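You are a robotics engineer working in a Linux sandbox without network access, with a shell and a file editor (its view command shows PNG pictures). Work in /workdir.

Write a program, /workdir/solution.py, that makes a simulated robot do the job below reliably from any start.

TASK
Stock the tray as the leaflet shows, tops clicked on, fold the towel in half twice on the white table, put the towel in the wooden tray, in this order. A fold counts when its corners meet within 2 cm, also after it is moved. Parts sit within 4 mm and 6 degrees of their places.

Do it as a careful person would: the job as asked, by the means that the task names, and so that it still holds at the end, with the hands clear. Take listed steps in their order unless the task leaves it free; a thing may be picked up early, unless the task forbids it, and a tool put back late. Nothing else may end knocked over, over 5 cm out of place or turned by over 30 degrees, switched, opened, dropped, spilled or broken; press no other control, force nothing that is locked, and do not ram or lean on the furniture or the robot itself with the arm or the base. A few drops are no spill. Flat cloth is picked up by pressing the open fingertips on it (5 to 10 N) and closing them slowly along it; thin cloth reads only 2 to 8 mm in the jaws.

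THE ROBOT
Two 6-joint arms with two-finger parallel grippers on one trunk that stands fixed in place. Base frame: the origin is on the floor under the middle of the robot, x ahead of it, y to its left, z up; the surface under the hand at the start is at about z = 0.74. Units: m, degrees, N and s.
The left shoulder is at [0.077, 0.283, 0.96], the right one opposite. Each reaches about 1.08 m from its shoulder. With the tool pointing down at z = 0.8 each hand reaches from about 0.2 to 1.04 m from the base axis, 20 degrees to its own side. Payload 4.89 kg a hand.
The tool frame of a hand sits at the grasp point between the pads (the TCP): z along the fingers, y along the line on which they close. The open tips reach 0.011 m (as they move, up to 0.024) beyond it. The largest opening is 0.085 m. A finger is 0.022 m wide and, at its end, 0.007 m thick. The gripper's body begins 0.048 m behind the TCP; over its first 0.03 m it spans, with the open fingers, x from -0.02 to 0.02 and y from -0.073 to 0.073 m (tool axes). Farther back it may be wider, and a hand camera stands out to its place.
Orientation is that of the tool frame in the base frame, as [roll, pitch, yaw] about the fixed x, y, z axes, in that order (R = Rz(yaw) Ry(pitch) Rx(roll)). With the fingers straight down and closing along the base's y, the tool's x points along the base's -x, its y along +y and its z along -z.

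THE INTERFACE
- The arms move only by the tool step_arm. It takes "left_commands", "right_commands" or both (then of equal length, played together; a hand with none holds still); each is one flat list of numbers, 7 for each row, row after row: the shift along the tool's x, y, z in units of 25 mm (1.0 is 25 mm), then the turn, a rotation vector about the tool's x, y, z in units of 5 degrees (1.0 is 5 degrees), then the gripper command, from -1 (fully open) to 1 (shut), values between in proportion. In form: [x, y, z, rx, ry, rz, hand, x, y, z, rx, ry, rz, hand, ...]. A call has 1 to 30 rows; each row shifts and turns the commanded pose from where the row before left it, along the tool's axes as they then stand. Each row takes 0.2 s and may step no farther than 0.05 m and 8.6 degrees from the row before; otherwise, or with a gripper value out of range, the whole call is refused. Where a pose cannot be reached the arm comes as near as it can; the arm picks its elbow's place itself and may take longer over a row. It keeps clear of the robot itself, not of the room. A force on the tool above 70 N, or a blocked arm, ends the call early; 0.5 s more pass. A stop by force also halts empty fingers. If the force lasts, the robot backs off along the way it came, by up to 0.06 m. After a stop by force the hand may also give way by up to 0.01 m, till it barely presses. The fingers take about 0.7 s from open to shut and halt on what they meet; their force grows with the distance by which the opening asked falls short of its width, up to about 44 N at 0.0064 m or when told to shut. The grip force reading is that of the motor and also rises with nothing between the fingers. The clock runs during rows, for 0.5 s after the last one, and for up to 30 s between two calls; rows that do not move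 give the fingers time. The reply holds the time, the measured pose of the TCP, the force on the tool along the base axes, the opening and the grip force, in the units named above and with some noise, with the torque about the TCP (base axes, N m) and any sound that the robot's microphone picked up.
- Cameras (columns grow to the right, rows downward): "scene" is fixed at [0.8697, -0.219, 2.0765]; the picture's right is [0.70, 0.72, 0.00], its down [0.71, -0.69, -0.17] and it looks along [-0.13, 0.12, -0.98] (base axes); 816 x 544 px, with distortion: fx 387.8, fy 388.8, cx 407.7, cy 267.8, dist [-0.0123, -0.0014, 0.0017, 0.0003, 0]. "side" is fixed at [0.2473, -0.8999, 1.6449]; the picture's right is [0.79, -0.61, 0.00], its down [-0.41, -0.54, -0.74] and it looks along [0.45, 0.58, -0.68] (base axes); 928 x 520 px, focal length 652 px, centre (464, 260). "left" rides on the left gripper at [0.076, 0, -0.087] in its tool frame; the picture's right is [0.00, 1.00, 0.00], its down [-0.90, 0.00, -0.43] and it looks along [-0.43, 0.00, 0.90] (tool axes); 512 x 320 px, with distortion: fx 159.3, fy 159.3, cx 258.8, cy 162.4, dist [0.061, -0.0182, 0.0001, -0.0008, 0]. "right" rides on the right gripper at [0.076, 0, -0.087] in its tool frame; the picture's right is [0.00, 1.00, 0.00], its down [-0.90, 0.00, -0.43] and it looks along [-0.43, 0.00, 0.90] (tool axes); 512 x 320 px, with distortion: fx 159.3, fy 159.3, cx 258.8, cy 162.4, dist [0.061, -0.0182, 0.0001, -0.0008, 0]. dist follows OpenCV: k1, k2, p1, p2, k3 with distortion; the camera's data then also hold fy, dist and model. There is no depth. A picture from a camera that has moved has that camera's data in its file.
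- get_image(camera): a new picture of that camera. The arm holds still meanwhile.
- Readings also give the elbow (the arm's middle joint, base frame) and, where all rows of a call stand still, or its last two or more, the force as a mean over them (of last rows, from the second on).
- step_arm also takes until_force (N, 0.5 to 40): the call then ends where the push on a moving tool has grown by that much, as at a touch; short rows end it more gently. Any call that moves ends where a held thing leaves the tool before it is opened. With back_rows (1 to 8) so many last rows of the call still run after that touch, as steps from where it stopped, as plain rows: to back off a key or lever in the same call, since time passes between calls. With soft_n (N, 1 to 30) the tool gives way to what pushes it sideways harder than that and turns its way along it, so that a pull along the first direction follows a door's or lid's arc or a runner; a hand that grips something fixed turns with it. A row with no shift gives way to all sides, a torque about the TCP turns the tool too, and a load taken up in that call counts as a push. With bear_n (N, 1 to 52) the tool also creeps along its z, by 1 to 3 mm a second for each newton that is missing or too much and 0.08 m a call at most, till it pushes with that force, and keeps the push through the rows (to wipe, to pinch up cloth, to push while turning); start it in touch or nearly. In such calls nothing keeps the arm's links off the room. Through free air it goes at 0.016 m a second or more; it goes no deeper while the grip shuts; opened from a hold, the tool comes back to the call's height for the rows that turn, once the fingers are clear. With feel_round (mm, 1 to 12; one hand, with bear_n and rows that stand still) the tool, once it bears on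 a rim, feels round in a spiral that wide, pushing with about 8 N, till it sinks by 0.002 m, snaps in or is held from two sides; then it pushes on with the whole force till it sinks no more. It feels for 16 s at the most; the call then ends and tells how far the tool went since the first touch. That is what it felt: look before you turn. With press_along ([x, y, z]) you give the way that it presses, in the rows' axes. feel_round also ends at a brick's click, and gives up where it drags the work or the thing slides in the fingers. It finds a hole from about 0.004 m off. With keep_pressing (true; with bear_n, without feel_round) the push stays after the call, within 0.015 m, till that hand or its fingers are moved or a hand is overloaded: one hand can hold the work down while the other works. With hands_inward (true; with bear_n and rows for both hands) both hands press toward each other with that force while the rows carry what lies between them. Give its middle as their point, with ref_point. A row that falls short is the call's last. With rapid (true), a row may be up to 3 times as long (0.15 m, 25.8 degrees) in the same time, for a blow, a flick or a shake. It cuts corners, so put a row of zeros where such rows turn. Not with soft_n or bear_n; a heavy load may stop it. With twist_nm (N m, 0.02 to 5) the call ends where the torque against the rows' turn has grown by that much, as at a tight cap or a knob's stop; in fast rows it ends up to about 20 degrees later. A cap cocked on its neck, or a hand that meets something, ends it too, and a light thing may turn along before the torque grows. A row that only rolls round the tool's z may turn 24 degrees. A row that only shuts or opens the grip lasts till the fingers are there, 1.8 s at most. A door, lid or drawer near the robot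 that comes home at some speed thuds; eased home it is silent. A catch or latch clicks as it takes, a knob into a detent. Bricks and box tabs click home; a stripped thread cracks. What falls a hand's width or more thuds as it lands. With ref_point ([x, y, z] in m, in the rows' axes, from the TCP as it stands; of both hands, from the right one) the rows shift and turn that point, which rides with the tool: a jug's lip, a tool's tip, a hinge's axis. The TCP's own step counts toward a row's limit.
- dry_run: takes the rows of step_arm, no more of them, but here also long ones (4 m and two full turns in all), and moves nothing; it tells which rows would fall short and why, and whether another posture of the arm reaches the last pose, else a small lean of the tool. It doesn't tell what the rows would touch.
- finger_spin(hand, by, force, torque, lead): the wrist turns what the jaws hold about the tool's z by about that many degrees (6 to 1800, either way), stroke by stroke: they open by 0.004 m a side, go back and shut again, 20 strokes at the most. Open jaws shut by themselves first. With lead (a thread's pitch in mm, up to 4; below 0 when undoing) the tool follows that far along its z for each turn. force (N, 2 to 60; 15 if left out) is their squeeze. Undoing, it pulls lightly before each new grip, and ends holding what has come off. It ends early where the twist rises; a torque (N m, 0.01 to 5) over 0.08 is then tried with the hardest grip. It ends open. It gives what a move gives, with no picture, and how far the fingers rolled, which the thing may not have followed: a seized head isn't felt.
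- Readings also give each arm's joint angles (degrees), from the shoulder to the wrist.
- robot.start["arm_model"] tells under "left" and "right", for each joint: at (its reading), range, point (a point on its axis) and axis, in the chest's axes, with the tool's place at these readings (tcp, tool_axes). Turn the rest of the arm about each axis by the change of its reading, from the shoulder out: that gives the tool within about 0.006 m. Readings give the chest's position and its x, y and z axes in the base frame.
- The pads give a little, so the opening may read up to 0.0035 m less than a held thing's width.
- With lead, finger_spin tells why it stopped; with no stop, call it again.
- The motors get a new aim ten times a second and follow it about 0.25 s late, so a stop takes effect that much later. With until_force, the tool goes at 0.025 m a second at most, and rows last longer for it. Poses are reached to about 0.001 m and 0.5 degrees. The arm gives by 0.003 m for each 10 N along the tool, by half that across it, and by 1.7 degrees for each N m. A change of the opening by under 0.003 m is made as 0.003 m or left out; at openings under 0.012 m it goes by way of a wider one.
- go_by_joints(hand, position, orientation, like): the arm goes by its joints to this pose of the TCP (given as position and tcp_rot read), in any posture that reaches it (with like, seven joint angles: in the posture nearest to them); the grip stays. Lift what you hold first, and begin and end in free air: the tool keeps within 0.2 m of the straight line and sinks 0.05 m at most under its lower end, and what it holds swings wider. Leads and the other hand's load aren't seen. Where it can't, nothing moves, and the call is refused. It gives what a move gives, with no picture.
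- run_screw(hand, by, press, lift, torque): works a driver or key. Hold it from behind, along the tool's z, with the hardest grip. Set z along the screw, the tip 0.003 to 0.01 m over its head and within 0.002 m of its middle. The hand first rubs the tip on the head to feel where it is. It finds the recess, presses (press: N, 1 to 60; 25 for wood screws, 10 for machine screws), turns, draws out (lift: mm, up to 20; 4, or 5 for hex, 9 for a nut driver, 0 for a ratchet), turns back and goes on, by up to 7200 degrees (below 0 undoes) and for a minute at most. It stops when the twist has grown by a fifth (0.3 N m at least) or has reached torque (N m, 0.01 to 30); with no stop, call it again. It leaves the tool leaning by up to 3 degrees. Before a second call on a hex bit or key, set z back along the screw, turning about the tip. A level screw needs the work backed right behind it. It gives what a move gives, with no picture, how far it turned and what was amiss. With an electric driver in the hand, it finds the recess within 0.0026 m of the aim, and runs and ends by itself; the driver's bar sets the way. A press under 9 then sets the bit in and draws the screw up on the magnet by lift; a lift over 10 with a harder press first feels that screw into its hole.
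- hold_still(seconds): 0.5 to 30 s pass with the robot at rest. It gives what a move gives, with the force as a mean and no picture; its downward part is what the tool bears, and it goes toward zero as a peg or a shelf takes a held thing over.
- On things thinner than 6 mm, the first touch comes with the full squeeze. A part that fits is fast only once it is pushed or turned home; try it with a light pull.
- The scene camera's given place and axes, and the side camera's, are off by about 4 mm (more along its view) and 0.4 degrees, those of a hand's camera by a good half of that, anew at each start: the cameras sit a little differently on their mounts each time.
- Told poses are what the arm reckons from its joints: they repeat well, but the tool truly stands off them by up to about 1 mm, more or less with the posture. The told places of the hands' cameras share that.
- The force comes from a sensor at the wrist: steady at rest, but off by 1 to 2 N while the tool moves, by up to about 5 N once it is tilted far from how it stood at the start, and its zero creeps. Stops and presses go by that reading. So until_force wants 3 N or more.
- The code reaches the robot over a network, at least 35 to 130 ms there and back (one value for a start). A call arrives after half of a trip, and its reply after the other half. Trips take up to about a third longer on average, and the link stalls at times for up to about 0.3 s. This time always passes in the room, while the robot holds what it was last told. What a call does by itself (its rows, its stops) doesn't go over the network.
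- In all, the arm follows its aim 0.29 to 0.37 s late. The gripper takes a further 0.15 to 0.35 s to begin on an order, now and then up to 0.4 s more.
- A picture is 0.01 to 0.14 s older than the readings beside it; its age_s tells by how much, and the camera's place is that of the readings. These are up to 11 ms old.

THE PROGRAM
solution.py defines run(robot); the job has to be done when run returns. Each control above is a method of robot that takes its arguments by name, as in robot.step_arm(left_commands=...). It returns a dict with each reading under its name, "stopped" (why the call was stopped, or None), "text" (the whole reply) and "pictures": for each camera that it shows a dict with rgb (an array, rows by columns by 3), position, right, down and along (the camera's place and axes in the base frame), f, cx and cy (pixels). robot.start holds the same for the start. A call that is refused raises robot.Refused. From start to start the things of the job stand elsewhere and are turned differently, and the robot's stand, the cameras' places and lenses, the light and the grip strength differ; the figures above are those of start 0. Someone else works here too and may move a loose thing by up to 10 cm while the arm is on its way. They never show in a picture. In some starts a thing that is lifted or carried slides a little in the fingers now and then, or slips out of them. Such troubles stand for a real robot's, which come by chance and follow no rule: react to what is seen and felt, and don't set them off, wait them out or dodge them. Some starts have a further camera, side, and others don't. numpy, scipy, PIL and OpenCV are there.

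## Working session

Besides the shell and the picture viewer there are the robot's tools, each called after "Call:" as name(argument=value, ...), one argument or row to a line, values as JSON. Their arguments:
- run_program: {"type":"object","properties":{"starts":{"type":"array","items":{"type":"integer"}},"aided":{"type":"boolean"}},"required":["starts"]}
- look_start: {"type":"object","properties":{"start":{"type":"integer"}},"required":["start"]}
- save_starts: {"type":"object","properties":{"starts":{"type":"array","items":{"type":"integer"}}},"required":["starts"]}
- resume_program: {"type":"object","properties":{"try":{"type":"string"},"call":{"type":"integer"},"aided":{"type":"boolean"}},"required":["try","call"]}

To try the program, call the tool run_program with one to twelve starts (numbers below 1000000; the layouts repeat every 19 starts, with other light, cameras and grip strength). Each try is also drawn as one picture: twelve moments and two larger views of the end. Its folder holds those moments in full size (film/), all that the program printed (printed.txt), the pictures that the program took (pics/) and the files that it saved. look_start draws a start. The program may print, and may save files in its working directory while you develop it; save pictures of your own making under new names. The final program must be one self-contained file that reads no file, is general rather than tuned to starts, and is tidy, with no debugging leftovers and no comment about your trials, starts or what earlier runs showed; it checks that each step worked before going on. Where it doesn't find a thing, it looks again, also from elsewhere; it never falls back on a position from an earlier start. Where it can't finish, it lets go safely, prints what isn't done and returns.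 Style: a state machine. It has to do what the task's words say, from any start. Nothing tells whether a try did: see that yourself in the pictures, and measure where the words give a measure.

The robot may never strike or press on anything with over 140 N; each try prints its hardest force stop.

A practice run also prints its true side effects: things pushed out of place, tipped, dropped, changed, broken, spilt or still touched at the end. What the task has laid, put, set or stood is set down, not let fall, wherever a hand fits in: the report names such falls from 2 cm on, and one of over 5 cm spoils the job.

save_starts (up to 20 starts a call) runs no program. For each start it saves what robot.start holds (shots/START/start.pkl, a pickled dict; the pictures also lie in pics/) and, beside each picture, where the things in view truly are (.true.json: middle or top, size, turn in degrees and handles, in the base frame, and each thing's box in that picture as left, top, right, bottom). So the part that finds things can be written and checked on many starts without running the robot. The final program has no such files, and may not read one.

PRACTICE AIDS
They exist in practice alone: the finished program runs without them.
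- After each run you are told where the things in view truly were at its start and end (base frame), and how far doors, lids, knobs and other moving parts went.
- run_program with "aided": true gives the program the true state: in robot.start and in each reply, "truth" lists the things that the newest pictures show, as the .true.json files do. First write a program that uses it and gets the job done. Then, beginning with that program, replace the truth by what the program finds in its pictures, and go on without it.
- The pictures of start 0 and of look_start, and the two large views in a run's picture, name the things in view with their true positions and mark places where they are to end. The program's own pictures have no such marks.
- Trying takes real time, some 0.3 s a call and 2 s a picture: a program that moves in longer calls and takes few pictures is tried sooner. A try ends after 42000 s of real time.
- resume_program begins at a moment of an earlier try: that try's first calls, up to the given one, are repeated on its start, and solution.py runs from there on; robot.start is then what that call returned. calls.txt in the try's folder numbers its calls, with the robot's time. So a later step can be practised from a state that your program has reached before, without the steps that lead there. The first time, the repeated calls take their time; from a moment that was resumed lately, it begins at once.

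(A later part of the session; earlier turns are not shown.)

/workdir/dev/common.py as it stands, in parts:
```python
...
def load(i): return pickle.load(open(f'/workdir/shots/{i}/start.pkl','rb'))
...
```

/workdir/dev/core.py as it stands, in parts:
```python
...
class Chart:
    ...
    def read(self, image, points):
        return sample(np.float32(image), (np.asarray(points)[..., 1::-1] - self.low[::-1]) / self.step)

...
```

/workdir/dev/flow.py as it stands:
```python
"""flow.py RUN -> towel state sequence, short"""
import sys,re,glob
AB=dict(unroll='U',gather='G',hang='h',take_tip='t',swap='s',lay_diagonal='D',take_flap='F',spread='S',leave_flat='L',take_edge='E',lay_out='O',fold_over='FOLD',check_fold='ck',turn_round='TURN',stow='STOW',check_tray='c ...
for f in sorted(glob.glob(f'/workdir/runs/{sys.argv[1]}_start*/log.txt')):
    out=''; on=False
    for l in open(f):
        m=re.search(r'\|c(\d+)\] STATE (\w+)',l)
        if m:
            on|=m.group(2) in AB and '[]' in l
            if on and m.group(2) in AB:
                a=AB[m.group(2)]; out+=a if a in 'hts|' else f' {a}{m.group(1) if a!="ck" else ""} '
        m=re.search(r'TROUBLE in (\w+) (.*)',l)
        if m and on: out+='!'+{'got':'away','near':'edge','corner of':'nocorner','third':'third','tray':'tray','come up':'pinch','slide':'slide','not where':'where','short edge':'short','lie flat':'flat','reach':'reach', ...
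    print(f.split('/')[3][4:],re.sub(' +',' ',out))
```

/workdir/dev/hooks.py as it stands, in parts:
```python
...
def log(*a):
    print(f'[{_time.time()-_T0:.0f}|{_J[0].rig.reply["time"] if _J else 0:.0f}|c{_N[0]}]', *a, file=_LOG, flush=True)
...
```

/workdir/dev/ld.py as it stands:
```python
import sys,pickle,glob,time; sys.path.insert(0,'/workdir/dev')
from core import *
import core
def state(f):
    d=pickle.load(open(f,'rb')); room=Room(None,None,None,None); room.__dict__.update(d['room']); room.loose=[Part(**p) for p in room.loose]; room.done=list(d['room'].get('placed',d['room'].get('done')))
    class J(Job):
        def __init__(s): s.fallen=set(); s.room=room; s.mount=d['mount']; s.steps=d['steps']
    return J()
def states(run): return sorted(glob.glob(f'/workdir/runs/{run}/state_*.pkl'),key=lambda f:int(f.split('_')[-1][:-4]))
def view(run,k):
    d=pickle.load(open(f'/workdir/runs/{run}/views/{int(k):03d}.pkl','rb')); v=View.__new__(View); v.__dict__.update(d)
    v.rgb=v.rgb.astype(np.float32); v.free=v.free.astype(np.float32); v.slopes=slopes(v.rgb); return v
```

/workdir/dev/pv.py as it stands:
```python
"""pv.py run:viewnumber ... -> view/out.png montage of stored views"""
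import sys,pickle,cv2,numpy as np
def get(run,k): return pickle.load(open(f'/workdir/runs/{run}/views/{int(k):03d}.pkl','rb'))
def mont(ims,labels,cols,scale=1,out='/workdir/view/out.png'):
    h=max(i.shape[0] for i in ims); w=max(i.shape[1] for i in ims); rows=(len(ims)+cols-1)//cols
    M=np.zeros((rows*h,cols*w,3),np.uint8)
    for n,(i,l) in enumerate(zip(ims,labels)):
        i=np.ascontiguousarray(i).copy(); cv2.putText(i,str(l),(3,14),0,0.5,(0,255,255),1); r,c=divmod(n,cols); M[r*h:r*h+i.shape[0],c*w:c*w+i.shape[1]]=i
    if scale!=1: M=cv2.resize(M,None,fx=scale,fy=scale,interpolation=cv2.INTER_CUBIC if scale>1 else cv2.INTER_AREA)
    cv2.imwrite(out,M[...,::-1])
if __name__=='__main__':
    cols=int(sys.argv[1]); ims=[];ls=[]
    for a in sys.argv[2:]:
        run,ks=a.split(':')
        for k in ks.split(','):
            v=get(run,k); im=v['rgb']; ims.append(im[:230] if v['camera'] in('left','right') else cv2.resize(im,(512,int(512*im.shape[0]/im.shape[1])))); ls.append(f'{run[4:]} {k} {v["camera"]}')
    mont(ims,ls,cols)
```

Call:
run_program(
  starts=[38,39,40,41,42,43,44,45,46,47,48,49],
  aided=true,
)

```text
start 38: the program ran to its end; ended at 1121 s after 574 calls; force stops 0; side effects: none; picture: runs/026_start38/film.png
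truly, at the start (base frame, m): oil cruet middle [0.553, 0.447, 0.791], turned 141.0 degrees; vinegar cruet middle [0.773, 0.437, 0.791], turned -87.0 degrees; salt shaker middle [0.511, 0.214, 0.77], turned -170.0 degrees; pepper shaker middle [0.479, 0.446, 0.77], turned 21.0 degrees; pourer middle [0.645, 0.357, 0.75], turned 96.0 degrees; pourer middle [0.764, 0.33, 0.75], turned 135.0 degrees; shaker top middle [0.839, 0.214, 0.748], turned 27.0 degrees; shaker top middle [0.73, 0.23, 0.748], turned 170.0 degrees; towel middle [0.537, 0.044, 0.761], its own corners [[0.499, -0.074, 0.744], [0.581, -0.073, 0.741], [0.578, 0.137, 0.741], [0.432, 0.096, 0.742]], 25% lying open; white table top [0.734, -0.07, 0.74], turned -90.0 degrees; wooden tray top [0.535, -0.365, 0.746], turned -90.0 degrees; wooden tray middle [0.569, -0.365, 0.753], turned -90.0 degrees; pourer holder middle [0.484, 0.345, 0.75], turned -90.0 degrees; leaflet middle [0.891, -0.38, 0.873], turned -83.0 degrees
truly, at the end (base frame, m): oil cruet middle [0.673, -0.265, 0.797], turned 154.0 degrees; vinegar cruet middle [0.672, -0.332, 0.797], turned -72.0 degrees; salt shaker middle [0.672, -0.398, 0.776], turned -153.0 degrees; pepper shaker middle [0.672, -0.464, 0.776], turned 37.0 degrees; pourer middle [0.672, -0.332, 0.862], turned -173.0 degrees; pourer middle [0.673, -0.265, 0.862], turned -173.0 degrees; shaker top middle [0.672, -0.398, 0.807], turned 42.0 degrees; shaker top middle [0.672, -0.464, 0.807], turned -174.0 degrees; towel middle [0.528, -0.357, 0.75], its own corners [[0.466, -0.246, 0.751], [0.457, -0.26, 0.753], [0.463, -0.258, 0.754], [0.464, -0.245, 0.75]], 27% lying open; white table top [0.734, -0.07, 0.74], turned -90.0 degrees; wooden tray top [0.536, -0.363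, 0.746], turned -90.0 degrees; pourer holder middle [0.484, 0.345, 0.75], turned -90.0 degrees
the salt did not go into its place
the towel fell from the jaws
the end of the hanging towel is out of reach

start 39: the program ran to its end; ended at 1862 s after 931 calls; force stops 0; side effects: class towel is still touched; picture: runs/026_start39/film.png
truly, at the start (base frame, m): oil cruet middle [0.703, 0.537, 0.791], turned 29.0 degrees; vinegar cruet middle [0.661, 0.291, 0.791], turned 114.0 degrees; salt shaker middle [0.627, 0.529, 0.77], turned 64.0 degrees; pepper shaker middle [0.926, 0.526, 0.77], turned -91.0 degrees; pourer middle [0.669, 0.357, 0.75], turned -114.0 degrees; pourer middle [0.566, 0.344, 0.75], turned 164.0 degrees; shaker top middle [0.792, 0.456, 0.748], turned 33.0 degrees; shaker top middle [0.874, 0.35, 0.748], turned -27.0 degrees; towel middle [0.723, 0.095, 0.76], its own corners [[0.738, -0.028, 0.741], [0.795, 0.055, 0.741], [0.803, 0.219, 0.741], [0.572, 0.114, 0.742]], 29% lying open; white table top [0.884, 0.03, 0.74], turned -90.0 degrees; wooden tray top [0.685, -0.265, 0.746], turned -90.0 degrees; pourer holder middle [0.634, 0.445, 0.75], turned -90.0 degrees; wooden tray middle [0.719, -0.265, 0.753], turned -90.0 degrees
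truly, at the end (base frame, m): oil cruet middle [0.821, -0.165, 0.797], turned 44.0 degrees; vinegar cruet middle [0.822, -0.231, 0.797], turned 135.0 degrees; salt shaker middle [0.822, -0.298, 0.776], turned 79.0 degrees; pepper shaker middle [0.822, -0.364, 0.776], turned -76.0 degrees; pourer middle [0.822, -0.231, 0.862], turned 175.0 degrees; pourer middle [0.821, -0.165, 0.862], turned -172.0 degrees; shaker top middle [0.822, -0.364, 0.807], turned 48.0 degrees; shaker top middle [0.822, -0.298, 0.807], turned -12.0 degrees; towel middle [0.511, 0.106, 1.083], its own corners [[0.48, 0.291, 1.211], [0.481, 0.052, 1.245], [0.441, -0.055, 0.9], [0.551, 0.202, 0.864]], 11% lying open; white table top [0.884, 0.03, 0.74], turned -90.0 degrees; wooden tray top [0.686, -0.265, 0.746], turned -90.0 degrees
the towel's near edge does not lie as it should
the towel got away on its way (stopped in row 16 (left hand): the held thing left the tool; the commanded pose is now the measured one)
no corner of the towel could be taken
the towel's near edge does not lie as it should
the corners of the fold do not meet
the towel got away on its way (stopped in row 15 (right hand): the held thing left the tool; the commanded pose is now the measured one)
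ptions))
                             ~~~~~~~~~~~~~~~~~~~^^^^^^^^^^^^^^^^^^^^^^^
  File "solution.py", line 2088, in g
    if _time.time() - _T0 > _LIMIT[0]: raise TimeoutError('dev time limit')
                                       ^^^^^^^^^^^^^^^^^^^^^^^^^^^^^^^^^^^^
TimeoutError: dev time limit

start 40: the program ran to its end; ended at 1236 s after 609 calls; force stops 0; side effects: none; picture: runs/026_start40/film.png
truly, at the start (base frame, m): oil cruet middle [0.555, 0.452, 0.791], turned -127.0 degrees; vinegar cruet middle [0.92, 0.374, 0.791], turned -145.0 degrees; salt shaker middle [0.588, 0.199, 0.77], turned 171.0 degrees; pepper shaker middle [0.856, 0.11, 0.77], turned -84.0 degrees; pourer middle [0.682, 0.295, 0.75], turned 122.0 degrees; pourer middle [0.499, 0.134, 0.75], turned 146.0 degrees; shaker top middle [0.757, 0.39, 0.748], turned -17.0 degrees; shaker top middle [0.907, 0.178, 0.748], turned -113.0 degrees; towel middle [0.685, 0.065, 0.76], its own corners [[0.65, -0.068, 0.741], [0.744, -0.038, 0.744], [0.811, 0.178, 0.756], [0.558, 0.149, 0.741]], 33% lying open; white table top [0.834, -0.07, 0.74], turned -90.0 degrees; wooden tray top [0.635, -0.365, 0.746], turned -90.0 degrees; pourer holder middle [0.584, 0.345, 0.75], turned -90.0 degrees; wooden tray middle [0.669, -0.365, 0.753], turned -90.0 degrees
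truly, at the end (base frame, m): oil cruet middle [0.772, -0.265, 0.797], turned -113.0 degrees; vinegar cruet middle [0.772, -0.332, 0.797], turned -130.0 degrees; salt shaker middle [0.772, -0.397, 0.776], turned 126.0 degrees; pepper shaker middle [0.772, -0.464, 0.776], turned -68.0 degrees; pourer middle [0.772, -0.332, 0.862], turned -152.0 degrees; pourer middle [0.772, -0.265, 0.862], turned -174.0 degrees; shaker top middle [0.772, -0.464, 0.807], turned -3.0 degrees; shaker top middle [0.772, -0.397, 0.807], turned -96.0 degrees; towel middle [0.634, -0.359, 0.75], its own corners [[0.567, -0.257, 0.753], [0.563, -0.251, 0.749], [0.564, -0.258, 0.75], [0.561, -0.257, 0.751]], 27% lying open; white table top [0.834, -0.07, 0.74], turned -90.0 degrees; wooden tray top [0.635, -0.365, 0.746], turned -90.0 degrees
the towel got away on its way (None)
the towel's side stays tucked in

start 41: the program ran to its end; ended at 1079 s after 563 calls; force stops 0; side effects: none; picture: runs/026_start41/film.png
truly, at the start (base frame, m): oil cruet middle [0.581, 0.152, 0.791], turned 176.0 degrees; vinegar cruet middle [0.51, 0.206, 0.791], turned -77.0 degrees; salt shaker middle [0.926, 0.135, 0.77], turned -90.0 degrees; pepper shaker middle [0.507, 0.385, 0.77], turned 2.0 degrees; pourer middle [0.601, 0.436, 0.75], turned 146.0 degrees; pourer middle [0.438, 0.206, 0.75], turned -179.0 degrees; shaker top middle [0.816, 0.172, 0.748], turned 141.0 degrees; shaker top middle [0.816, 0.328, 0.748], turned 159.0 degrees; towel middle [0.581, -0.039, 0.763], its own corners [[0.563, -0.152, 0.741], [0.649, -0.088, 0.741], [0.644, 0.097, 0.769], [0.516, -0.048, 0.743]], 23% lying open; white table top [0.784, -0.12, 0.74], turned -90.0 degrees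; wooden tray top [0.585, -0.415, 0.746], turned -90.0 degrees; pourer holder middle [0.534, 0.295, 0.75], turned -90.0 degrees; wooden tray middle [0.619, -0.415, 0.753], turned -90.0 degrees
truly, at the end (base frame, m): oil cruet middle [0.722, -0.317, 0.797], turned -170.0 degrees; vinegar cruet middle [0.722, -0.383, 0.797], turned -76.0 degrees; salt shaker middle [0.723, -0.449, 0.776], turned -76.0 degrees; pepper shaker middle [0.723, -0.515, 0.776], turned 20.0 degrees; pourer middle [0.722, -0.383, 0.862], turned 171.0 degrees; pourer middle [0.722, -0.317, 0.862], turned 45.0 degrees; shaker top middle [0.723, -0.449, 0.807], turned 155.0 degrees; shaker top middle [0.723, -0.515, 0.807], turned 169.0 degrees; towel middle [0.578, -0.41, 0.75], its own corners [[0.517, -0.301, 0.749], [0.517, -0.305, 0.76], [0.513, -0.303, 0.752], [0.512, -0.305, 0.75]], 27% lying open; white table top [0.784, -0.12, 0.74], turned -90.0 degrees; wooden tray top [0.585, -0.415, 0.746], turned -90.0 degrees
a hand did not get where it should (stopped in row 6 (left hand): the held thing left the tool; the commanded pose is now the measured one)
a hand did not get where it should (stopped in row 11 (right hand): the held thing left the tool; the commanded pose is now the measured one)

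start 42: the program ran to its end; ended at 1252 s after 639 calls; force stops 0; side effects: none; picture: runs/026_start42/film.png
truly, at the start (base frame, m): oil cruet middle [0.602, 0.477, 0.791], turned -80.0 degrees; vinegar cruet middle [0.499, 0.46, 0.791], turned 173.0 degrees; salt shaker middle [0.582, 0.262, 0.77], turned -114.0 degrees; pepper shaker middle [0.693, 0.353, 0.77], turned -42.0 degrees; pourer middle [0.856, 0.388, 0.75], turned 81.0 degrees; pourer middle [0.545, 0.171, 0.75], turned -101.0 degrees; shaker top middle [0.889, 0.302, 0.748], turned 97.0 degrees; shaker top middle [0.685, 0.443, 0.748], turned 15.0 degrees; towel middle [0.646, 0.128, 0.764], its own corners [[0.593, 0.023, 0.741], [0.687, 0.07, 0.741], [0.771, 0.225, 0.758], [0.618, 0.157, 0.778]], 24% lying open; white table top [0.784, -0.02, 0.74], turned -90.0 degrees; wooden tray top [0.585, -0.315, 0.746], turned -90.0 degrees; pourer holder middle [0.534, 0.395, 0.75], turned -90.0 degrees; wooden tray middle [0.619, -0.315, 0.753], turned -90.0 degrees; leaflet middle [0.94, -0.281, 0.873], turned -103.0 degrees
truly, at the end (base frame, m): oil cruet middle [0.722, -0.216, 0.797], turned -65.0 degrees; vinegar cruet middle [0.722, -0.282, 0.797], turned -172.0 degrees; salt shaker middle [0.722, -0.348, 0.776], turned -113.0 degrees; pepper shaker middle [0.721, -0.414, 0.776], turned -27.0 degrees; pourer middle [0.722, -0.282, 0.862], turned -173.0 degrees; pourer middle [0.722, -0.216, 0.862], turned -173.0 degrees; shaker top middle [0.722, -0.348, 0.807], turned 115.0 degrees; shaker top middle [0.721, -0.414, 0.807], turned 33.0 degrees; towel middle [0.575, -0.309, 0.75], its own corners [[0.505, -0.206, 0.749], [0.502, -0.208, 0.749], [0.503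, -0.204, 0.747], [0.508, -0.208, 0.751]], 26% lying open; white table top [0.784, -0.02, 0.74], turned -90.0 degrees; wooden tray top [0.585, -0.315, 0.746], turned -90.0 degrees; pourer holder middle [0.534, 0.395, 0.75], turned -90.0 degrees
the towel does not come to lie flat
the towel fell from the jaws

start 43: the program ran to its end; ended at 1711 s after 788 calls; force stops 0; side effects: class towel is still touched; picture: runs/026_start43/film.png
truly, at the start (base frame, m): oil cruet middle [0.769, 0.565, 0.791], turned -82.0 degrees; vinegar cruet middle [0.589, 0.377, 0.791], turned 71.0 degrees; salt shaker middle [1.025, 0.258, 0.77], turned 67.0 degrees; pepper shaker middle [0.83, 0.358, 0.77], turned -9.0 degrees; pourer middle [0.616, 0.203, 0.75], turned -146.0 degrees; pourer middle [0.616, 0.545, 0.75], turned -176.0 degrees; shaker top middle [0.928, 0.443, 0.748], turned 96.0 degrees; shaker top middle [0.717, 0.346, 0.748], turned -67.0 degrees; towel middle [0.797, 0.125, 0.761], its own corners [[0.777, 0.0, 0.741], [0.854, 0.068, 0.741], [0.861, 0.256, 0.769], [0.767, 0.119, 0.749]], 23% lying open; white table top [0.884, 0.03, 0.74], turned -90.0 degrees; wooden tray top [0.685, -0.265, 0.746], turned -90.0 degrees; pourer holder middle [0.634, 0.445, 0.75], turned -90.0 degrees; wooden tray middle [0.719, -0.265, 0.753], turned -90.0 degrees
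truly, at the end (base frame, m): oil cruet middle [0.822, -0.165, 0.797], turned -67.0 degrees; vinegar cruet middle [0.822, -0.232, 0.797], turned 85.0 degrees; salt shaker middle [0.822, -0.298, 0.776], turned 82.0 degrees; pepper shaker middle [0.822, -0.364, 0.776], turned 6.0 degrees; pourer middle [0.822, -0.165, 0.862], turned -171.0 degrees; pourer middle [0.822, -0.232, 0.862], turned -170.0 degrees; shaker top middle [0.822, -0.364, 0.807], turned 115.0 degrees; shaker top middle [0.822, -0.298, 0.807], turned -52.0 degrees; towel middle [0.769, 0.143, 0.766], its own corners [[0.687, 0.157, 0.741], [0.726, 0.158, 0.852], [0.723, 0.157, 0.844], [0.692, 0.126, 0.741]], 17% lying open; white table top [0.884, 0.03, 0.74], turned -90.0 degrees; wooden tray top [0.685, -0.265, 0.746], turned -90.0 degrees; pourer holder middle [0.634, 0.445, 0.75], turned -90.0 degrees; wooden tray middle [0.719, -0.265, 0.753], turned -90.0 degrees
the top is not in the jaws
the towel's side stays tucked in
the towel's side stays tucked in
the towel got away on its way (None)
the towel's near edge does not lie as it should
ptions))
                             ~~~~~~~~~~~~~~~~~~~^^^^^^^^^^^^^^^^^^^^^^^
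  File "solution.py", line 2088, in g
    if _time.time() - _T0 > _LIMIT[0]: raise TimeoutError('dev time limit')
                                       ^^^^^^^^^^^^^^^^^^^^^^^^^^^^^^^^^^^^
TimeoutError: dev time limit

start 44: the program ran to its end; ended at 1750 s after 873 calls; force stops 0; side effects: class towel is still touched; picture: runs/026_start44/film.png
truly, at the start (base frame, m): oil cruet middle [0.574, 0.272, 0.791], turned -102.0 degrees; vinegar cruet middle [0.763, 0.309, 0.791], turned 92.0 degrees; salt shaker middle [0.575, 0.487, 0.77], turned -1.0 degrees; pepper shaker middle [0.941, 0.27, 0.77], turned 33.0 degrees; pourer middle [0.668, 0.205, 0.75], turned -151.0 degrees; pourer middle [0.791, 0.414, 0.75], turned -155.0 degrees; shaker top middle [0.668, 0.468, 0.748], turned -33.0 degrees; shaker top middle [1.018, 0.38, 0.748], turned -110.0 degrees; towel middle [0.771, 0.072, 0.762], its own corners [[0.727, -0.026, 0.741], [0.808, 0.023, 0.741], [0.819, 0.198, 0.778], [0.642, 0.089, 0.763]], 22% lying open; white table top [0.884, -0.02, 0.74], turned -90.0 degrees; wooden tray top [0.685, -0.315, 0.746], turned -90.0 degrees; pourer holder middle [0.634, 0.395, 0.75], turned -90.0 degrees; wooden tray middle [0.719, -0.315, 0.753], turned -90.0 degrees
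truly, at the end (base frame, m): oil cruet middle [0.821, -0.216, 0.797], turned -87.0 degrees; vinegar cruet middle [0.821, -0.282, 0.797], turned 100.0 degrees; salt shaker middle [0.822, -0.348, 0.776], turned 15.0 degrees; pepper shaker middle [0.822, -0.414, 0.776], turned 43.0 degrees; pourer middle [0.821, -0.216, 0.862], turned -171.0 degrees; pourer middle [0.821, -0.282, 0.862], turned -153.0 degrees; shaker top middle [0.822, -0.414, 0.807], turned -13.0 degrees; shaker top middle [0.822, -0.348, 0.807], turned -117.0 degrees; towel middle [0.765, 0.151, 1.363], its own corners [[0.771, 0.199, 1.116], [0.73, 0.113, 1.193], [0.755, 0.121, 1.508], [0.697, 0.15, 1.43]], 11% lying open; white table top [0.884, -0.02, 0.74], turned -90.0 degrees; wooden tray top [0.685, -0.315, 0.746], turned -90.0 degrees
a hand did not get where it should (stopped in row 12 (right hand): the held thing left the tool; the commanded pose is now the measured one)
no corner of the towel could be taken
the towel's side stays tucked in
the towel got away on its way (None)
the towel got away on its way (stopped in row 5 (right hand): the held thing left the tool; the commanded pose is now the measured one)
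the towel's near edge does not lie as it should
the corners of the fold do not meet
)["pictures"][camera]
                       ~~~~~~~~~~~~~~~~~~~~^^^^^^^^^^^^^^^
  File "solution.py", line 2088, in g
    if _time.time() - _T0 > _LIMIT[0]: raise TimeoutError('dev time limit')
                                       ^^^^^^^^^^^^^^^^^^^^^^^^^^^^^^^^^^^^
TimeoutError: dev time limit

start 45: the program ran to its end; ended at 1180 s after 622 calls; force stops 0; side effects: none; picture: runs/026_start45/film.png
truly, at the start (base frame, m): oil cruet middle [0.682, 0.476, 0.791], turned -171.0 degrees; vinegar cruet middle [1.092, 0.124, 0.791], turned -23.0 degrees; salt shaker middle [0.679, 0.099, 0.77], turned -128.0 degrees; pepper shaker middle [0.924, 0.233, 0.77], turned -47.0 degrees; pourer middle [0.633, 0.27, 0.75], turned -118.0 degrees; pourer middle [0.767, 0.473, 0.75], turned -166.0 degrees; shaker top middle [0.748, 0.265, 0.748], turned 127.0 degrees; shaker top middle [0.915, 0.335, 0.748], turned 39.0 degrees; towel middle [0.791, 0.012, 0.762], its own corners [[0.776, -0.121, 0.741], [0.851, -0.051, 0.741], [0.875, 0.16, 0.741], [0.653, 0.069, 0.794]], 31% lying open; white table top [0.934, -0.07, 0.74], turned -90.0 degrees; wooden tray top [0.735, -0.365, 0.746], turned -90.0 degrees; pourer holder middle [0.684, 0.345, 0.75], turned -90.0 degrees; wooden tray middle [0.769, -0.365, 0.753], turned -90.0 degrees
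truly, at the end (base frame, m): oil cruet middle [0.871, -0.265, 0.797], turned -156.0 degrees; vinegar cruet middle [0.872, -0.332, 0.797], turned -9.0 degrees; salt shaker middle [0.871, -0.397, 0.776], turned -113.0 degrees; pepper shaker middle [0.871, -0.464, 0.776], turned -31.0 degrees; pourer middle [0.871, -0.265, 0.862], turned -171.0 degrees; pourer middle [0.872, -0.332, 0.862], turned -173.0 degrees; shaker top middle [0.871, -0.397, 0.807], turned 140.0 degrees; shaker top middle [0.871, -0.464, 0.807], turned 63.0 degrees; towel middle [0.732, -0.362, 0.751], its own corners [[0.666, -0.256, 0.749], [0.654, -0.272, 0.749], [0.664, -0.256, 0.747], [0.664, -0.257, 0.752]], 27% lying open; white table top [0.934, -0.07, 0.74], turned -90.0 degrees; wooden tray top [0.735, -0.365, 0.746], turned -90.0 degrees
the salt has been moved
the salt has been moved
the top is not where it was
a hand did not get where it should (stopped in row 22 (left hand): the held thing left the tool; the commanded pose is now the measured one)
the towel got away on its way (None)

start 46: the program ran to its end; ended at 1812 s after 907 calls; force stops 0; side effects: class towel is still touched; picture: runs/026_start46/film.png
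truly, at the start (base frame, m): oil cruet middle [0.45, 0.249, 0.791], turned 31.0 degrees; vinegar cruet middle [0.613, 0.311, 0.791], turned -50.0 degrees; salt shaker middle [0.883, 0.236, 0.77], turned -88.0 degrees; pepper shaker middle [0.693, 0.323, 0.77], turned 93.0 degrees; pourer middle [0.456, 0.448, 0.75], turned 47.0 degrees; pourer middle [0.512, 0.279, 0.75], turned -173.0 degrees; shaker top middle [0.484, 0.517, 0.748], turned 43.0 degrees; shaker top middle [0.771, 0.418, 0.748], turned -160.0 degrees; towel middle [0.607, 0.068, 0.764], its own corners [[0.552, -0.048, 0.745], [0.65, -0.006, 0.741], [0.713, 0.191, 0.741], [0.573, 0.106, 0.773]], 25% lying open; white table top [0.734, -0.02, 0.74], turned -90.0 degrees; wooden tray top [0.535, -0.315, 0.746], turned -90.0 degrees; pourer holder middle [0.484, 0.395, 0.75], turned -90.0 degrees; wooden tray middle [0.569, -0.315, 0.753], turned -90.0 degrees; leaflet middle [0.911, -0.157, 0.873], turned -85.0 degrees
truly, at the end (base frame, m): oil cruet middle [0.671, -0.216, 0.797], turned 46.0 degrees; vinegar cruet middle [0.672, -0.281, 0.797], turned -34.0 degrees; salt shaker middle [0.672, -0.347, 0.776], turned -76.0 degrees; pepper shaker middle [0.671, -0.413, 0.776], turned 114.0 degrees; pourer middle [0.672, -0.281, 0.862], turned 155.0 degrees; pourer middle [0.671, -0.216, 0.862], turned 29.0 degrees; shaker top middle [0.671, -0.413, 0.807], turned 58.0 degrees; shaker top middle [0.672, -0.347, 0.807], turned -145.0 degrees; towel middle [0.345, 0.149, 0.983], its own corners [[0.339, 0.261, 0.815], [0.333, 0.393, 1.056], [0.337, 0.064, 0.852], [0.338, -0.109, 1.047]], 16% lying open; white table top [0.734, -0.02, 0.74], turned -90.0 degrees; wooden tray top [0.535, -0.315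, 0.746], turned -90.0 degrees; pourer holder middle [0.484, 0.395, 0.75], turned -90.0 degrees
a hand did not get where it should (stopped in row 15 (right hand): the held thing left the tool; the commanded pose is now the measured one)
the salt is not in the jaws
the top has been moved
the top has been moved
no corner of the towel could be taken
the end of the hanging towel is out of reach
the towel got away on its way (stopped in row 12 (right hand): the held thing left the tool; the commanded pose is now the measured one)
the towel got away on its way (stopped in row 9 (right hand): the held thing left the tool; the commanded pose is now the measured one)
the towel's side stays tucked in
the towel got away on its way (stopped in row 11 (left hand): the held thing left the tool; the commanded pose is now the measured one)
the towel got away on its way (stopped in row 15 (left hand): the held thing left the tool; the commanded pose is now the measured one)
ptions))
                             ~~~~~~~~~~~~~~~~~~~^^^^^^^^^^^^^^^^^^^^^^^
  File "solution.py", line 2088, in g
    if _time.time() - _T0 > _LIMIT[0]: raise TimeoutError('dev time limit')
                                       ^^^^^^^^^^^^^^^^^^^^^^^^^^^^^^^^^^^^
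TimeoutError: dev time limit

start 47: the program ran to its end; ended at 1551 s after 740 calls; force stops 0; side effects: none; picture: runs/026_start47/film.png
truly, at the start (base frame, m): oil cruet middle [0.83, 0.337, 0.791], turned 92.0 degrees; vinegar cruet middle [0.681, 0.472, 0.791], turned 63.0 degrees; salt shaker middle [0.602, 0.474, 0.77], turned -18.0 degrees; pepper shaker middle [0.757, 0.24, 0.77], turned -92.0 degrees; pourer middle [0.646, 0.274, 0.75], turned -176.0 degrees; pourer middle [0.596, 0.224, 0.75], turned 155.0 degrees; shaker top middle [0.931, 0.206, 0.748], turned 152.0 degrees; shaker top middle [0.855, 0.427, 0.748], turned 78.0 degrees; towel middle [0.761, 0.097, 0.762], its own corners [[0.732, -0.023, 0.768], [0.805, 0.029, 0.741], [0.865, 0.2, 0.741], [0.629, 0.193, 0.742]], 28% lying open; white table top [0.884, -0.07, 0.74], turned -90.0 degrees; wooden tray top [0.685, -0.365, 0.746], turned -90.0 degrees; pourer holder middle [0.634, 0.345, 0.75], turned -90.0 degrees; wooden tray middle [0.719, -0.365, 0.753], turned -90.0 degrees
truly, at the end (base frame, m): oil cruet middle [0.821, -0.266, 0.797], turned 106.0 degrees; vinegar cruet middle [0.821, -0.332, 0.797], turned 78.0 degrees; salt shaker middle [0.822, -0.398, 0.776], turned -3.0 degrees; pepper shaker middle [0.822, -0.464, 0.776], turned -77.0 degrees; pourer middle [0.821, -0.332, 0.862], turned 156.0 degrees; pourer middle [0.821, -0.266, 0.862], turned -171.0 degrees; shaker top middle [0.822, -0.398, 0.807], turned 167.0 degrees; shaker top middle [0.822, -0.464, 0.807], turned 91.0 degrees; towel middle [0.673, -0.36, 0.754], its own corners [[0.621, -0.252, 0.766], [0.616, -0.26, 0.777], [0.614, -0.258, 0.773], [0.618, -0.259, 0.77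]], 23% lying open; white table top [0.884, -0.07, 0.74], turned -90.0 degrees; wooden tray top [0.685, -0.365, 0.746], turned -90.0 degrees
the towel's side stays tucked in
the towel's near edge does not lie as it should
the towel got away on its way (None)

start 48: the program ran to its end; ended at 916 s after 496 calls; force stops 0; side effects: none; picture: runs/026_start48/film.png
truly, at the start (base frame, m): oil cruet middle [0.626, 0.198, 0.791], turned 176.0 degrees; vinegar cruet middle [0.517, 0.104, 0.791], turned 28.0 degrees; salt shaker middle [0.861, 0.315, 0.77], turned -46.0 degrees; pepper shaker middle [0.732, 0.32, 0.77], turned -33.0 degrees; pourer middle [0.658, 0.321, 0.75], turned -26.0 degrees; pourer middle [0.741, 0.415, 0.75], turned 47.0 degrees; shaker top middle [0.555, 0.463, 0.748], turned 138.0 degrees; shaker top middle [0.819, 0.433, 0.748], turned 63.0 degrees; towel middle [0.712, 0.02, 0.761], its own corners [[0.675, -0.102, 0.741], [0.77, -0.051, 0.741], [0.819, 0.143, 0.761], [0.648, 0.066, 0.774]], 27% lying open; white table top [0.834, -0.07, 0.74], turned -90.0 degrees; wooden tray top [0.635, -0.365, 0.746], turned -90.0 degrees; pourer holder middle [0.584, 0.345, 0.75], turned -90.0 degrees; wooden tray middle [0.669, -0.365, 0.753], turned -90.0 degrees
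truly, at the end (base frame, m): oil cruet middle [0.772, -0.266, 0.797], turned -171.0 degrees; vinegar cruet middle [0.771, -0.332, 0.797], turned 43.0 degrees; salt shaker middle [0.771, -0.399, 0.776], turned -30.0 degrees; pepper shaker middle [0.772, -0.464, 0.776], turned -18.0 degrees; pourer middle [0.772, -0.266, 0.862], turned 136.0 degrees; pourer middle [0.771, -0.332, 0.862], turned 99.0 degrees; shaker top middle [0.772, -0.464, 0.807], turned 151.0 degrees; shaker top middle [0.771, -0.399, 0.807], turned 79.0 degrees; towel middle [0.629, -0.364, 0.75], its own corners [[0.561, -0.255, 0.75], [0.556, -0.268, 0.749], [0.555, -0.26, 0.747], [0.566, -0.258, 0.752]], 26% lying open; white table top [0.834, -0.07, 0.74], turned -90.0 degrees; wooden tray top [0.635, -0.365, 0.746], turned -90.0 degrees
a hand did not get where it should (stopped in row 25 (left hand): the held thing left the tool; the commanded pose is now the measured one)
the top is not in the jaws

start 49: the program ran to its end; ended at 1575 s after 778 calls; force stops 0; side effects: none; picture: runs/026_start49/film.png
truly, at the start (base frame, m): oil cruet middle [0.589, -0.002, 0.791], turned 178.0 degrees; vinegar cruet middle [0.716, 0.213, 0.791], turned 112.0 degrees; salt shaker middle [0.601, 0.193, 0.77], turned -156.0 degrees; pepper shaker middle [0.978, 0.245, 0.77], turned -63.0 degrees; pourer middle [0.583, 0.411, 0.75], turned 151.0 degrees; pourer middle [0.882, 0.254, 0.75], turned 8.0 degrees; shaker top middle [0.803, 0.297, 0.748], turned -170.0 degrees; shaker top middle [0.72, 0.305, 0.748], turned -45.0 degrees; towel middle [0.731, -0.011, 0.762], its own corners [[0.664, -0.118, 0.741], [0.763, -0.12, 0.748], [0.828, 0.11, 0.77], [0.638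, 0.068, 0.743]], 25% lying open; white table top [0.834, -0.12, 0.74], turned -90.0 degrees; wooden tray top [0.635, -0.415, 0.746], turned -90.0 degrees; pourer holder middle [0.584, 0.295, 0.75], turned -90.0 degrees; wooden tray middle [0.669, -0.415, 0.753], turned -90.0 degrees; leaflet middle [0.987, -0.413, 0.873], turned -102.0 degrees
truly, at the end (base frame, m): oil cruet middle [0.772, -0.316, 0.797], turned -167.0 degrees; vinegar cruet middle [0.771, -0.382, 0.797], turned 128.0 degrees; salt shaker middle [0.771, -0.447, 0.776], turned -140.0 degrees; pepper shaker middle [0.772, -0.515, 0.776], turned -50.0 degrees; pourer middle [0.771, -0.382, 0.862], turned -171.0 degrees; pourer middle [0.772, -0.316, 0.862], turned 154.0 degrees; shaker top middle [0.771, -0.447, 0.807], turned -156.0 degrees; shaker top middle [0.772, -0.515, 0.807], turned -36.0 degrees; towel middle [0.634, -0.41, 0.75], its own corners [[0.561, -0.307, 0.749], [0.568, -0.304, 0.75], [0.571, -0.305, 0.756], [0.564, -0.303, 0.748]], 27% lying open; white table top [0.834, -0.12, 0.74], turned -90.0 degrees; wooden tray top [0.635, -0.415, 0.746], turned -90.0 degrees
no corner of the towel could be taken
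the towel's side stays tucked in
the towel got away on its way (stopped in row 21 (left hand): the held thing left the tool; the commanded pose is now the measured one)
the corners of the fold do not meet
```

```bash
cd /workdir && sed -i "s/'meet':'meet',/'meet':'meet','tucked':'tuck','fell':'fell',/; s/'reach','meet','')/'reach','meet','tucked','fell','')/" dev/flow.py && python dev/flow.py 026 | sed 's/\(![a-z]*\) \1/\1/g'; cat > dev/t_spr.py <<'E'
import sys,re,glob,pickle,numpy as np
for f in sorted(glob.glob(f'/workdir/runs/{sys.argv[1]}_start*/log.txt')):
    L=open(f).read(); d=f[:-8]
    for m in re.finditer(r'\|c(\d+)\] STATE spread',L):
        rest=L[m.end():]; n=re.search(r'STATE',rest); seg=rest[:n.start()] if n else rest
        holder=pickle.load(open(f'{d}/state_{m.group(1)}.pkl','rb'))['rest']['holder']
        first=re.findall(r'TRUE \S+ (.*)',L[:m.start()])[-1].replace(', ',',')
        out=[];last=None
        for c,t in re.findall(r'\|c(\d+)\]\s+TRUE (\[\S+)',seg):
            T=np.array(eval(t)); T=T[np.argsort(T[:,2])[:2]]
            if last is None or int(c)-last>4: out.append(f'c{c}:{np.hypot(*(T[0]-T[1])[:2]):.0f}')
            last=int(c)
        print(d[-2:],holder[0],first,re.findall(r'stretch (\d+)',seg)[:1],*out,re.findall(r'TROUBLE in spread (.{22})',seg))
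E
python dev/t_spr.py 026
```

```text
start38  G318 h!fell | G328 ht!reach | G352 htsht D390 F396 S406 L428 E432 O450 L459 E463 O481 FOLD488 ck TURN501 E506 O524 FOLD531 ck E544 STOW562 ct568 FIN572 
start39  G298 htsht D336 F342 S352 L363 E367 O384 FOLD391 ck TURN404 E409 O426 FOLD433 !edge | G448 htts!away |htttttt!nocorner | G543 httsht D594 sht D613 F619 S629 L661 E665 O682 L691 E695 !edge | G699 htsht D736 F742 S757 L768 E772 O796 FOLD803 L810 E814 O831 FOLD838 ck !meet | G852 hts!away |htsht D906 F912 S927 
start40  G279 htshtshtsht D346 F352 S362 !away !away |ht D379 F385 S395 !tuck |ht D452 F458 S468 L490 E494 O518 FOLD525 ck TURN538 E543 O560 FOLD567 ck E580 STOW597 ct603 FIN607 
start41  G339 htshtshtsht D406 F412 S422 L444 E448 O472 FOLD479 ck TURN492 E497 O514 FOLD521 ck E534 STOW551 ct557 FIN561 
start42  G266 htshtsht D318 F324 S334 L345 E349 O373 L382 E386 E406 E426 !flat | G430 h!fell | G440 htshtsht D492 F498 S508 L519 E523 O548 FOLD555 ck TURN568 E573 O590 FOLD597 ck E610 STOW627 ct633 FIN637 
start43  G308 htshtshtshtsht D390 F396 S411 !tuck |ht D468 F474 S489 !tuck |ht D546 F552 S562 !away !away |htshtsht D609 F615 S630 L662 E666 O690 L699 E703 O727 FOLD734 ck TURN747 E752 O769 FOLD776 !edge |
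start44  G301 htshtshtshtshtsht!nocorner | G395 htsht D432 F438 S448 !tuck |ht D505 F511 S521 !away !away |htsht D553 F559 S569 L580 E584 O601 !away |ht D616 F622 S632 L643 E647 O671 FOLD678 ck TURN691 E696 O713 FOLD720 !edge | G735 htsht D772 F778 S788 L799 E803 O827 FOLD834 ck !meet | G848 htsh
start45  G413 htsht D450 F456 S466 !away !away |ht D483 F489 S499 L510 E514 O531 FOLD538 ck TURN551 E556 O573 FOLD580 ck E593 STOW610 ct616 FIN620 
start46  G399 htshtshtshtshtsht!nocorner | G492 ht!reach | G516 htshtshtsht D583 F589 S599 L610 E614 O633 FOLD640 !away |ht D661 F667 S677 L699 E703 O722 !away |ht D737 F743 S753 !tuck |ht D810 !away |ht D825 F831 S841 L852 E856 O875 FOLD882 !away |ht D903 
start47  G304 htshtsht D357 F363 S378 !tuck |ht D435 F441 S451 L462 E466 E485 !edge | G489 htshtshtsht D556 F562 S572 !away !away |ht D589 F595 S605 L627 E631 O648 FOLD655 ck TURN668 E673 O690 FOLD697 ck E710 STOW727 ct733 FIN737 
start48  G313 htsht D350 F356 S366 L377 E381 O405 FOLD412 ck TURN425 E430 O447 FOLD454 ck E467 STOW484 ct490 FIN494 
start49  G299 htshtshtshtshtsht!nocorner | G393 htsht D430 F436 S446 !tuck |ht D503 !away |ht D518 F524 S534 L545 E549 O573 FOLD580 ck !meet | G594 htsht D632 F638 S648 L659 E663 O687 FOLD694 ck TURN707 E712 O729 FOLD736 ck E749 STOW766 ct772 FIN776 
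38 r L:c3[0,-18,-1] R:c2[-22,0,-43] ['177'] c414:288 c425:297 []
39 r L:c1[-1,-17,0] R:c0[23,0,-25] ['220'] c360:293 []
39 r L:c3[-1,-19,0] R:c2[26,1,-30] ['214'] c637:220 c648:221 c658:222 []
39 l L:c0[18,0,-24] R:c1[12,19,-1] ['232'] c765:293 []
39 l L:c0[34,0,-27] R:c1[7,19,-1] ['214'] []
40 r L:c1[-3,-20,0] R:c0[-16,-4,-60] [] ['the towel got away on ', 'the towel got away on ']
40 l L:c1[-2,-21,14] R:c0[-4,10,1] ['219'] c403:223 c414:200 c424:223 c435:223 ["the towel's side stays", "the towel's side stays"]
40 r L:c2[0,-13,1] R:c3[27,1,-23] ['224'] c476:163 c487:288 []
41 l L:c3[20,1,-29] R:c2[0,12,1] ['227'] c430:255 c441:291 []
42 l L:c3[-26,14,-26] R:c2[34,-12,1] ['240'] c342:293 []
42 r L:c1[0,-19,-1] R:c0[25,1,-21] ['215'] c516:293 []
43 l L:c3[24,13,-22] R:c2[14,19,-3] ['209'] c419:173 c430:172 c440:209 c451:216 ["the towel's side stays", "the towel's side stays"]
43 l L:c3[27,0,-28] R:c2[7,15,-2] ['193'] c497:237 c508:239 c518:230 c529:232 ["the towel's side stays", "the towel's side stays"]
43 r L:c0[24,-19,-15] R:c1[37,-15,-13] [] ['the towel got away on ', 'the towel got away on ']
43 r L:c0[1,-17,0] R:c1[39,4,-29] ['196'] c638:221 c649:255 c659:256 []
44 r L:c3[0,-17,0] R:c2[9,2,-55] ['212'] c456:92 c467:140 c477:142 c488:105 ["the towel's side stays", "the towel's side stays"]
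44 r L:c0[1,-14,0] R:c1[26,14,-46] [] ['the towel got away on ', 'the towel got away on ']
44 l L:c3[37,3,-17] R:c2[-2,14,1] ['206'] c577:292 []
44 r L:c3[1,-19,0] R:c2[34,0,-13] ['214'] c640:291 []
44 l L:c2[37,1,-32] R:c3[9,19,-1] ['220'] c796:290 []
45 l L:c2[31,1,-24] R:c3[4,21,-1] [] ['the towel got away on ', 'the towel got away on ']
45 r L:c1[-2,-20,1] R:c0[19,0,-25] ['225'] c507:291 []
46 r L:c2[-2,-12,1] R:c3[23,0,-23] ['212'] c607:291 []
46 r L:c2[-1,-11,1] R:c3[26,1,-15] ['224'] c685:214 c696:297 []
46 r L:c2[-1,-12,1] R:c3[34,-5,-3] ['225'] c761:170 c772:218 c782:221 c793:219 ["the towel's side stays", "the towel's side stays"]
46 r L:c1[0,-21,0] R:c0[18,1,-37] ['216'] c849:294 []
47 r L:c0[-3,-16,-1] R:c1[15,-1,-37] ['226'] c386:230 c397:228 c407:228 c418:226 ["the towel's side stays", "the towel's side stays"]
47 r L:c3[-1,-20,-1] R:c2[32,-1,-22] ['209'] c459:293 []
47 r L:c0[-3,-13,0] R:c1[15,-3,-66] [] ['the towel got away on ', 'the towel got away on ']
47 l L:c3[21,1,-22] R:c2[1,12,2] ['231'] c613:219 c624:294 []
48 r L:c1[2,-18,-1] R:c0[22,1,-23] ['218'] c374:295 []
49 r L:c2[-1,-13,0] R:c3[9,0,-8] ['229'] c454:168 c465:171 c475:218 c486:171 ["the towel's side stays", "the towel's side stays"]
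49 l L:c2[34,1,-14] R:c3[4,17,1] ['238'] c542:293 []
49 r L:c0[1,-12,1] R:c1[-9,0,-9] ['241'] c656:294 []
```

```bash
cd /workdir && BOX='(-.06,.34,-.22,.25)' STEP=.0014 python dev/at.py 5 top 026_start39:636,647 026_start40:402,413,475,486 026_start41:429 026_start43:418,429,496,507,637 026_start44:455 026_start46:684,760,771 026_start47:385,612 026_start49:453,474
```

```text
(no output)
```

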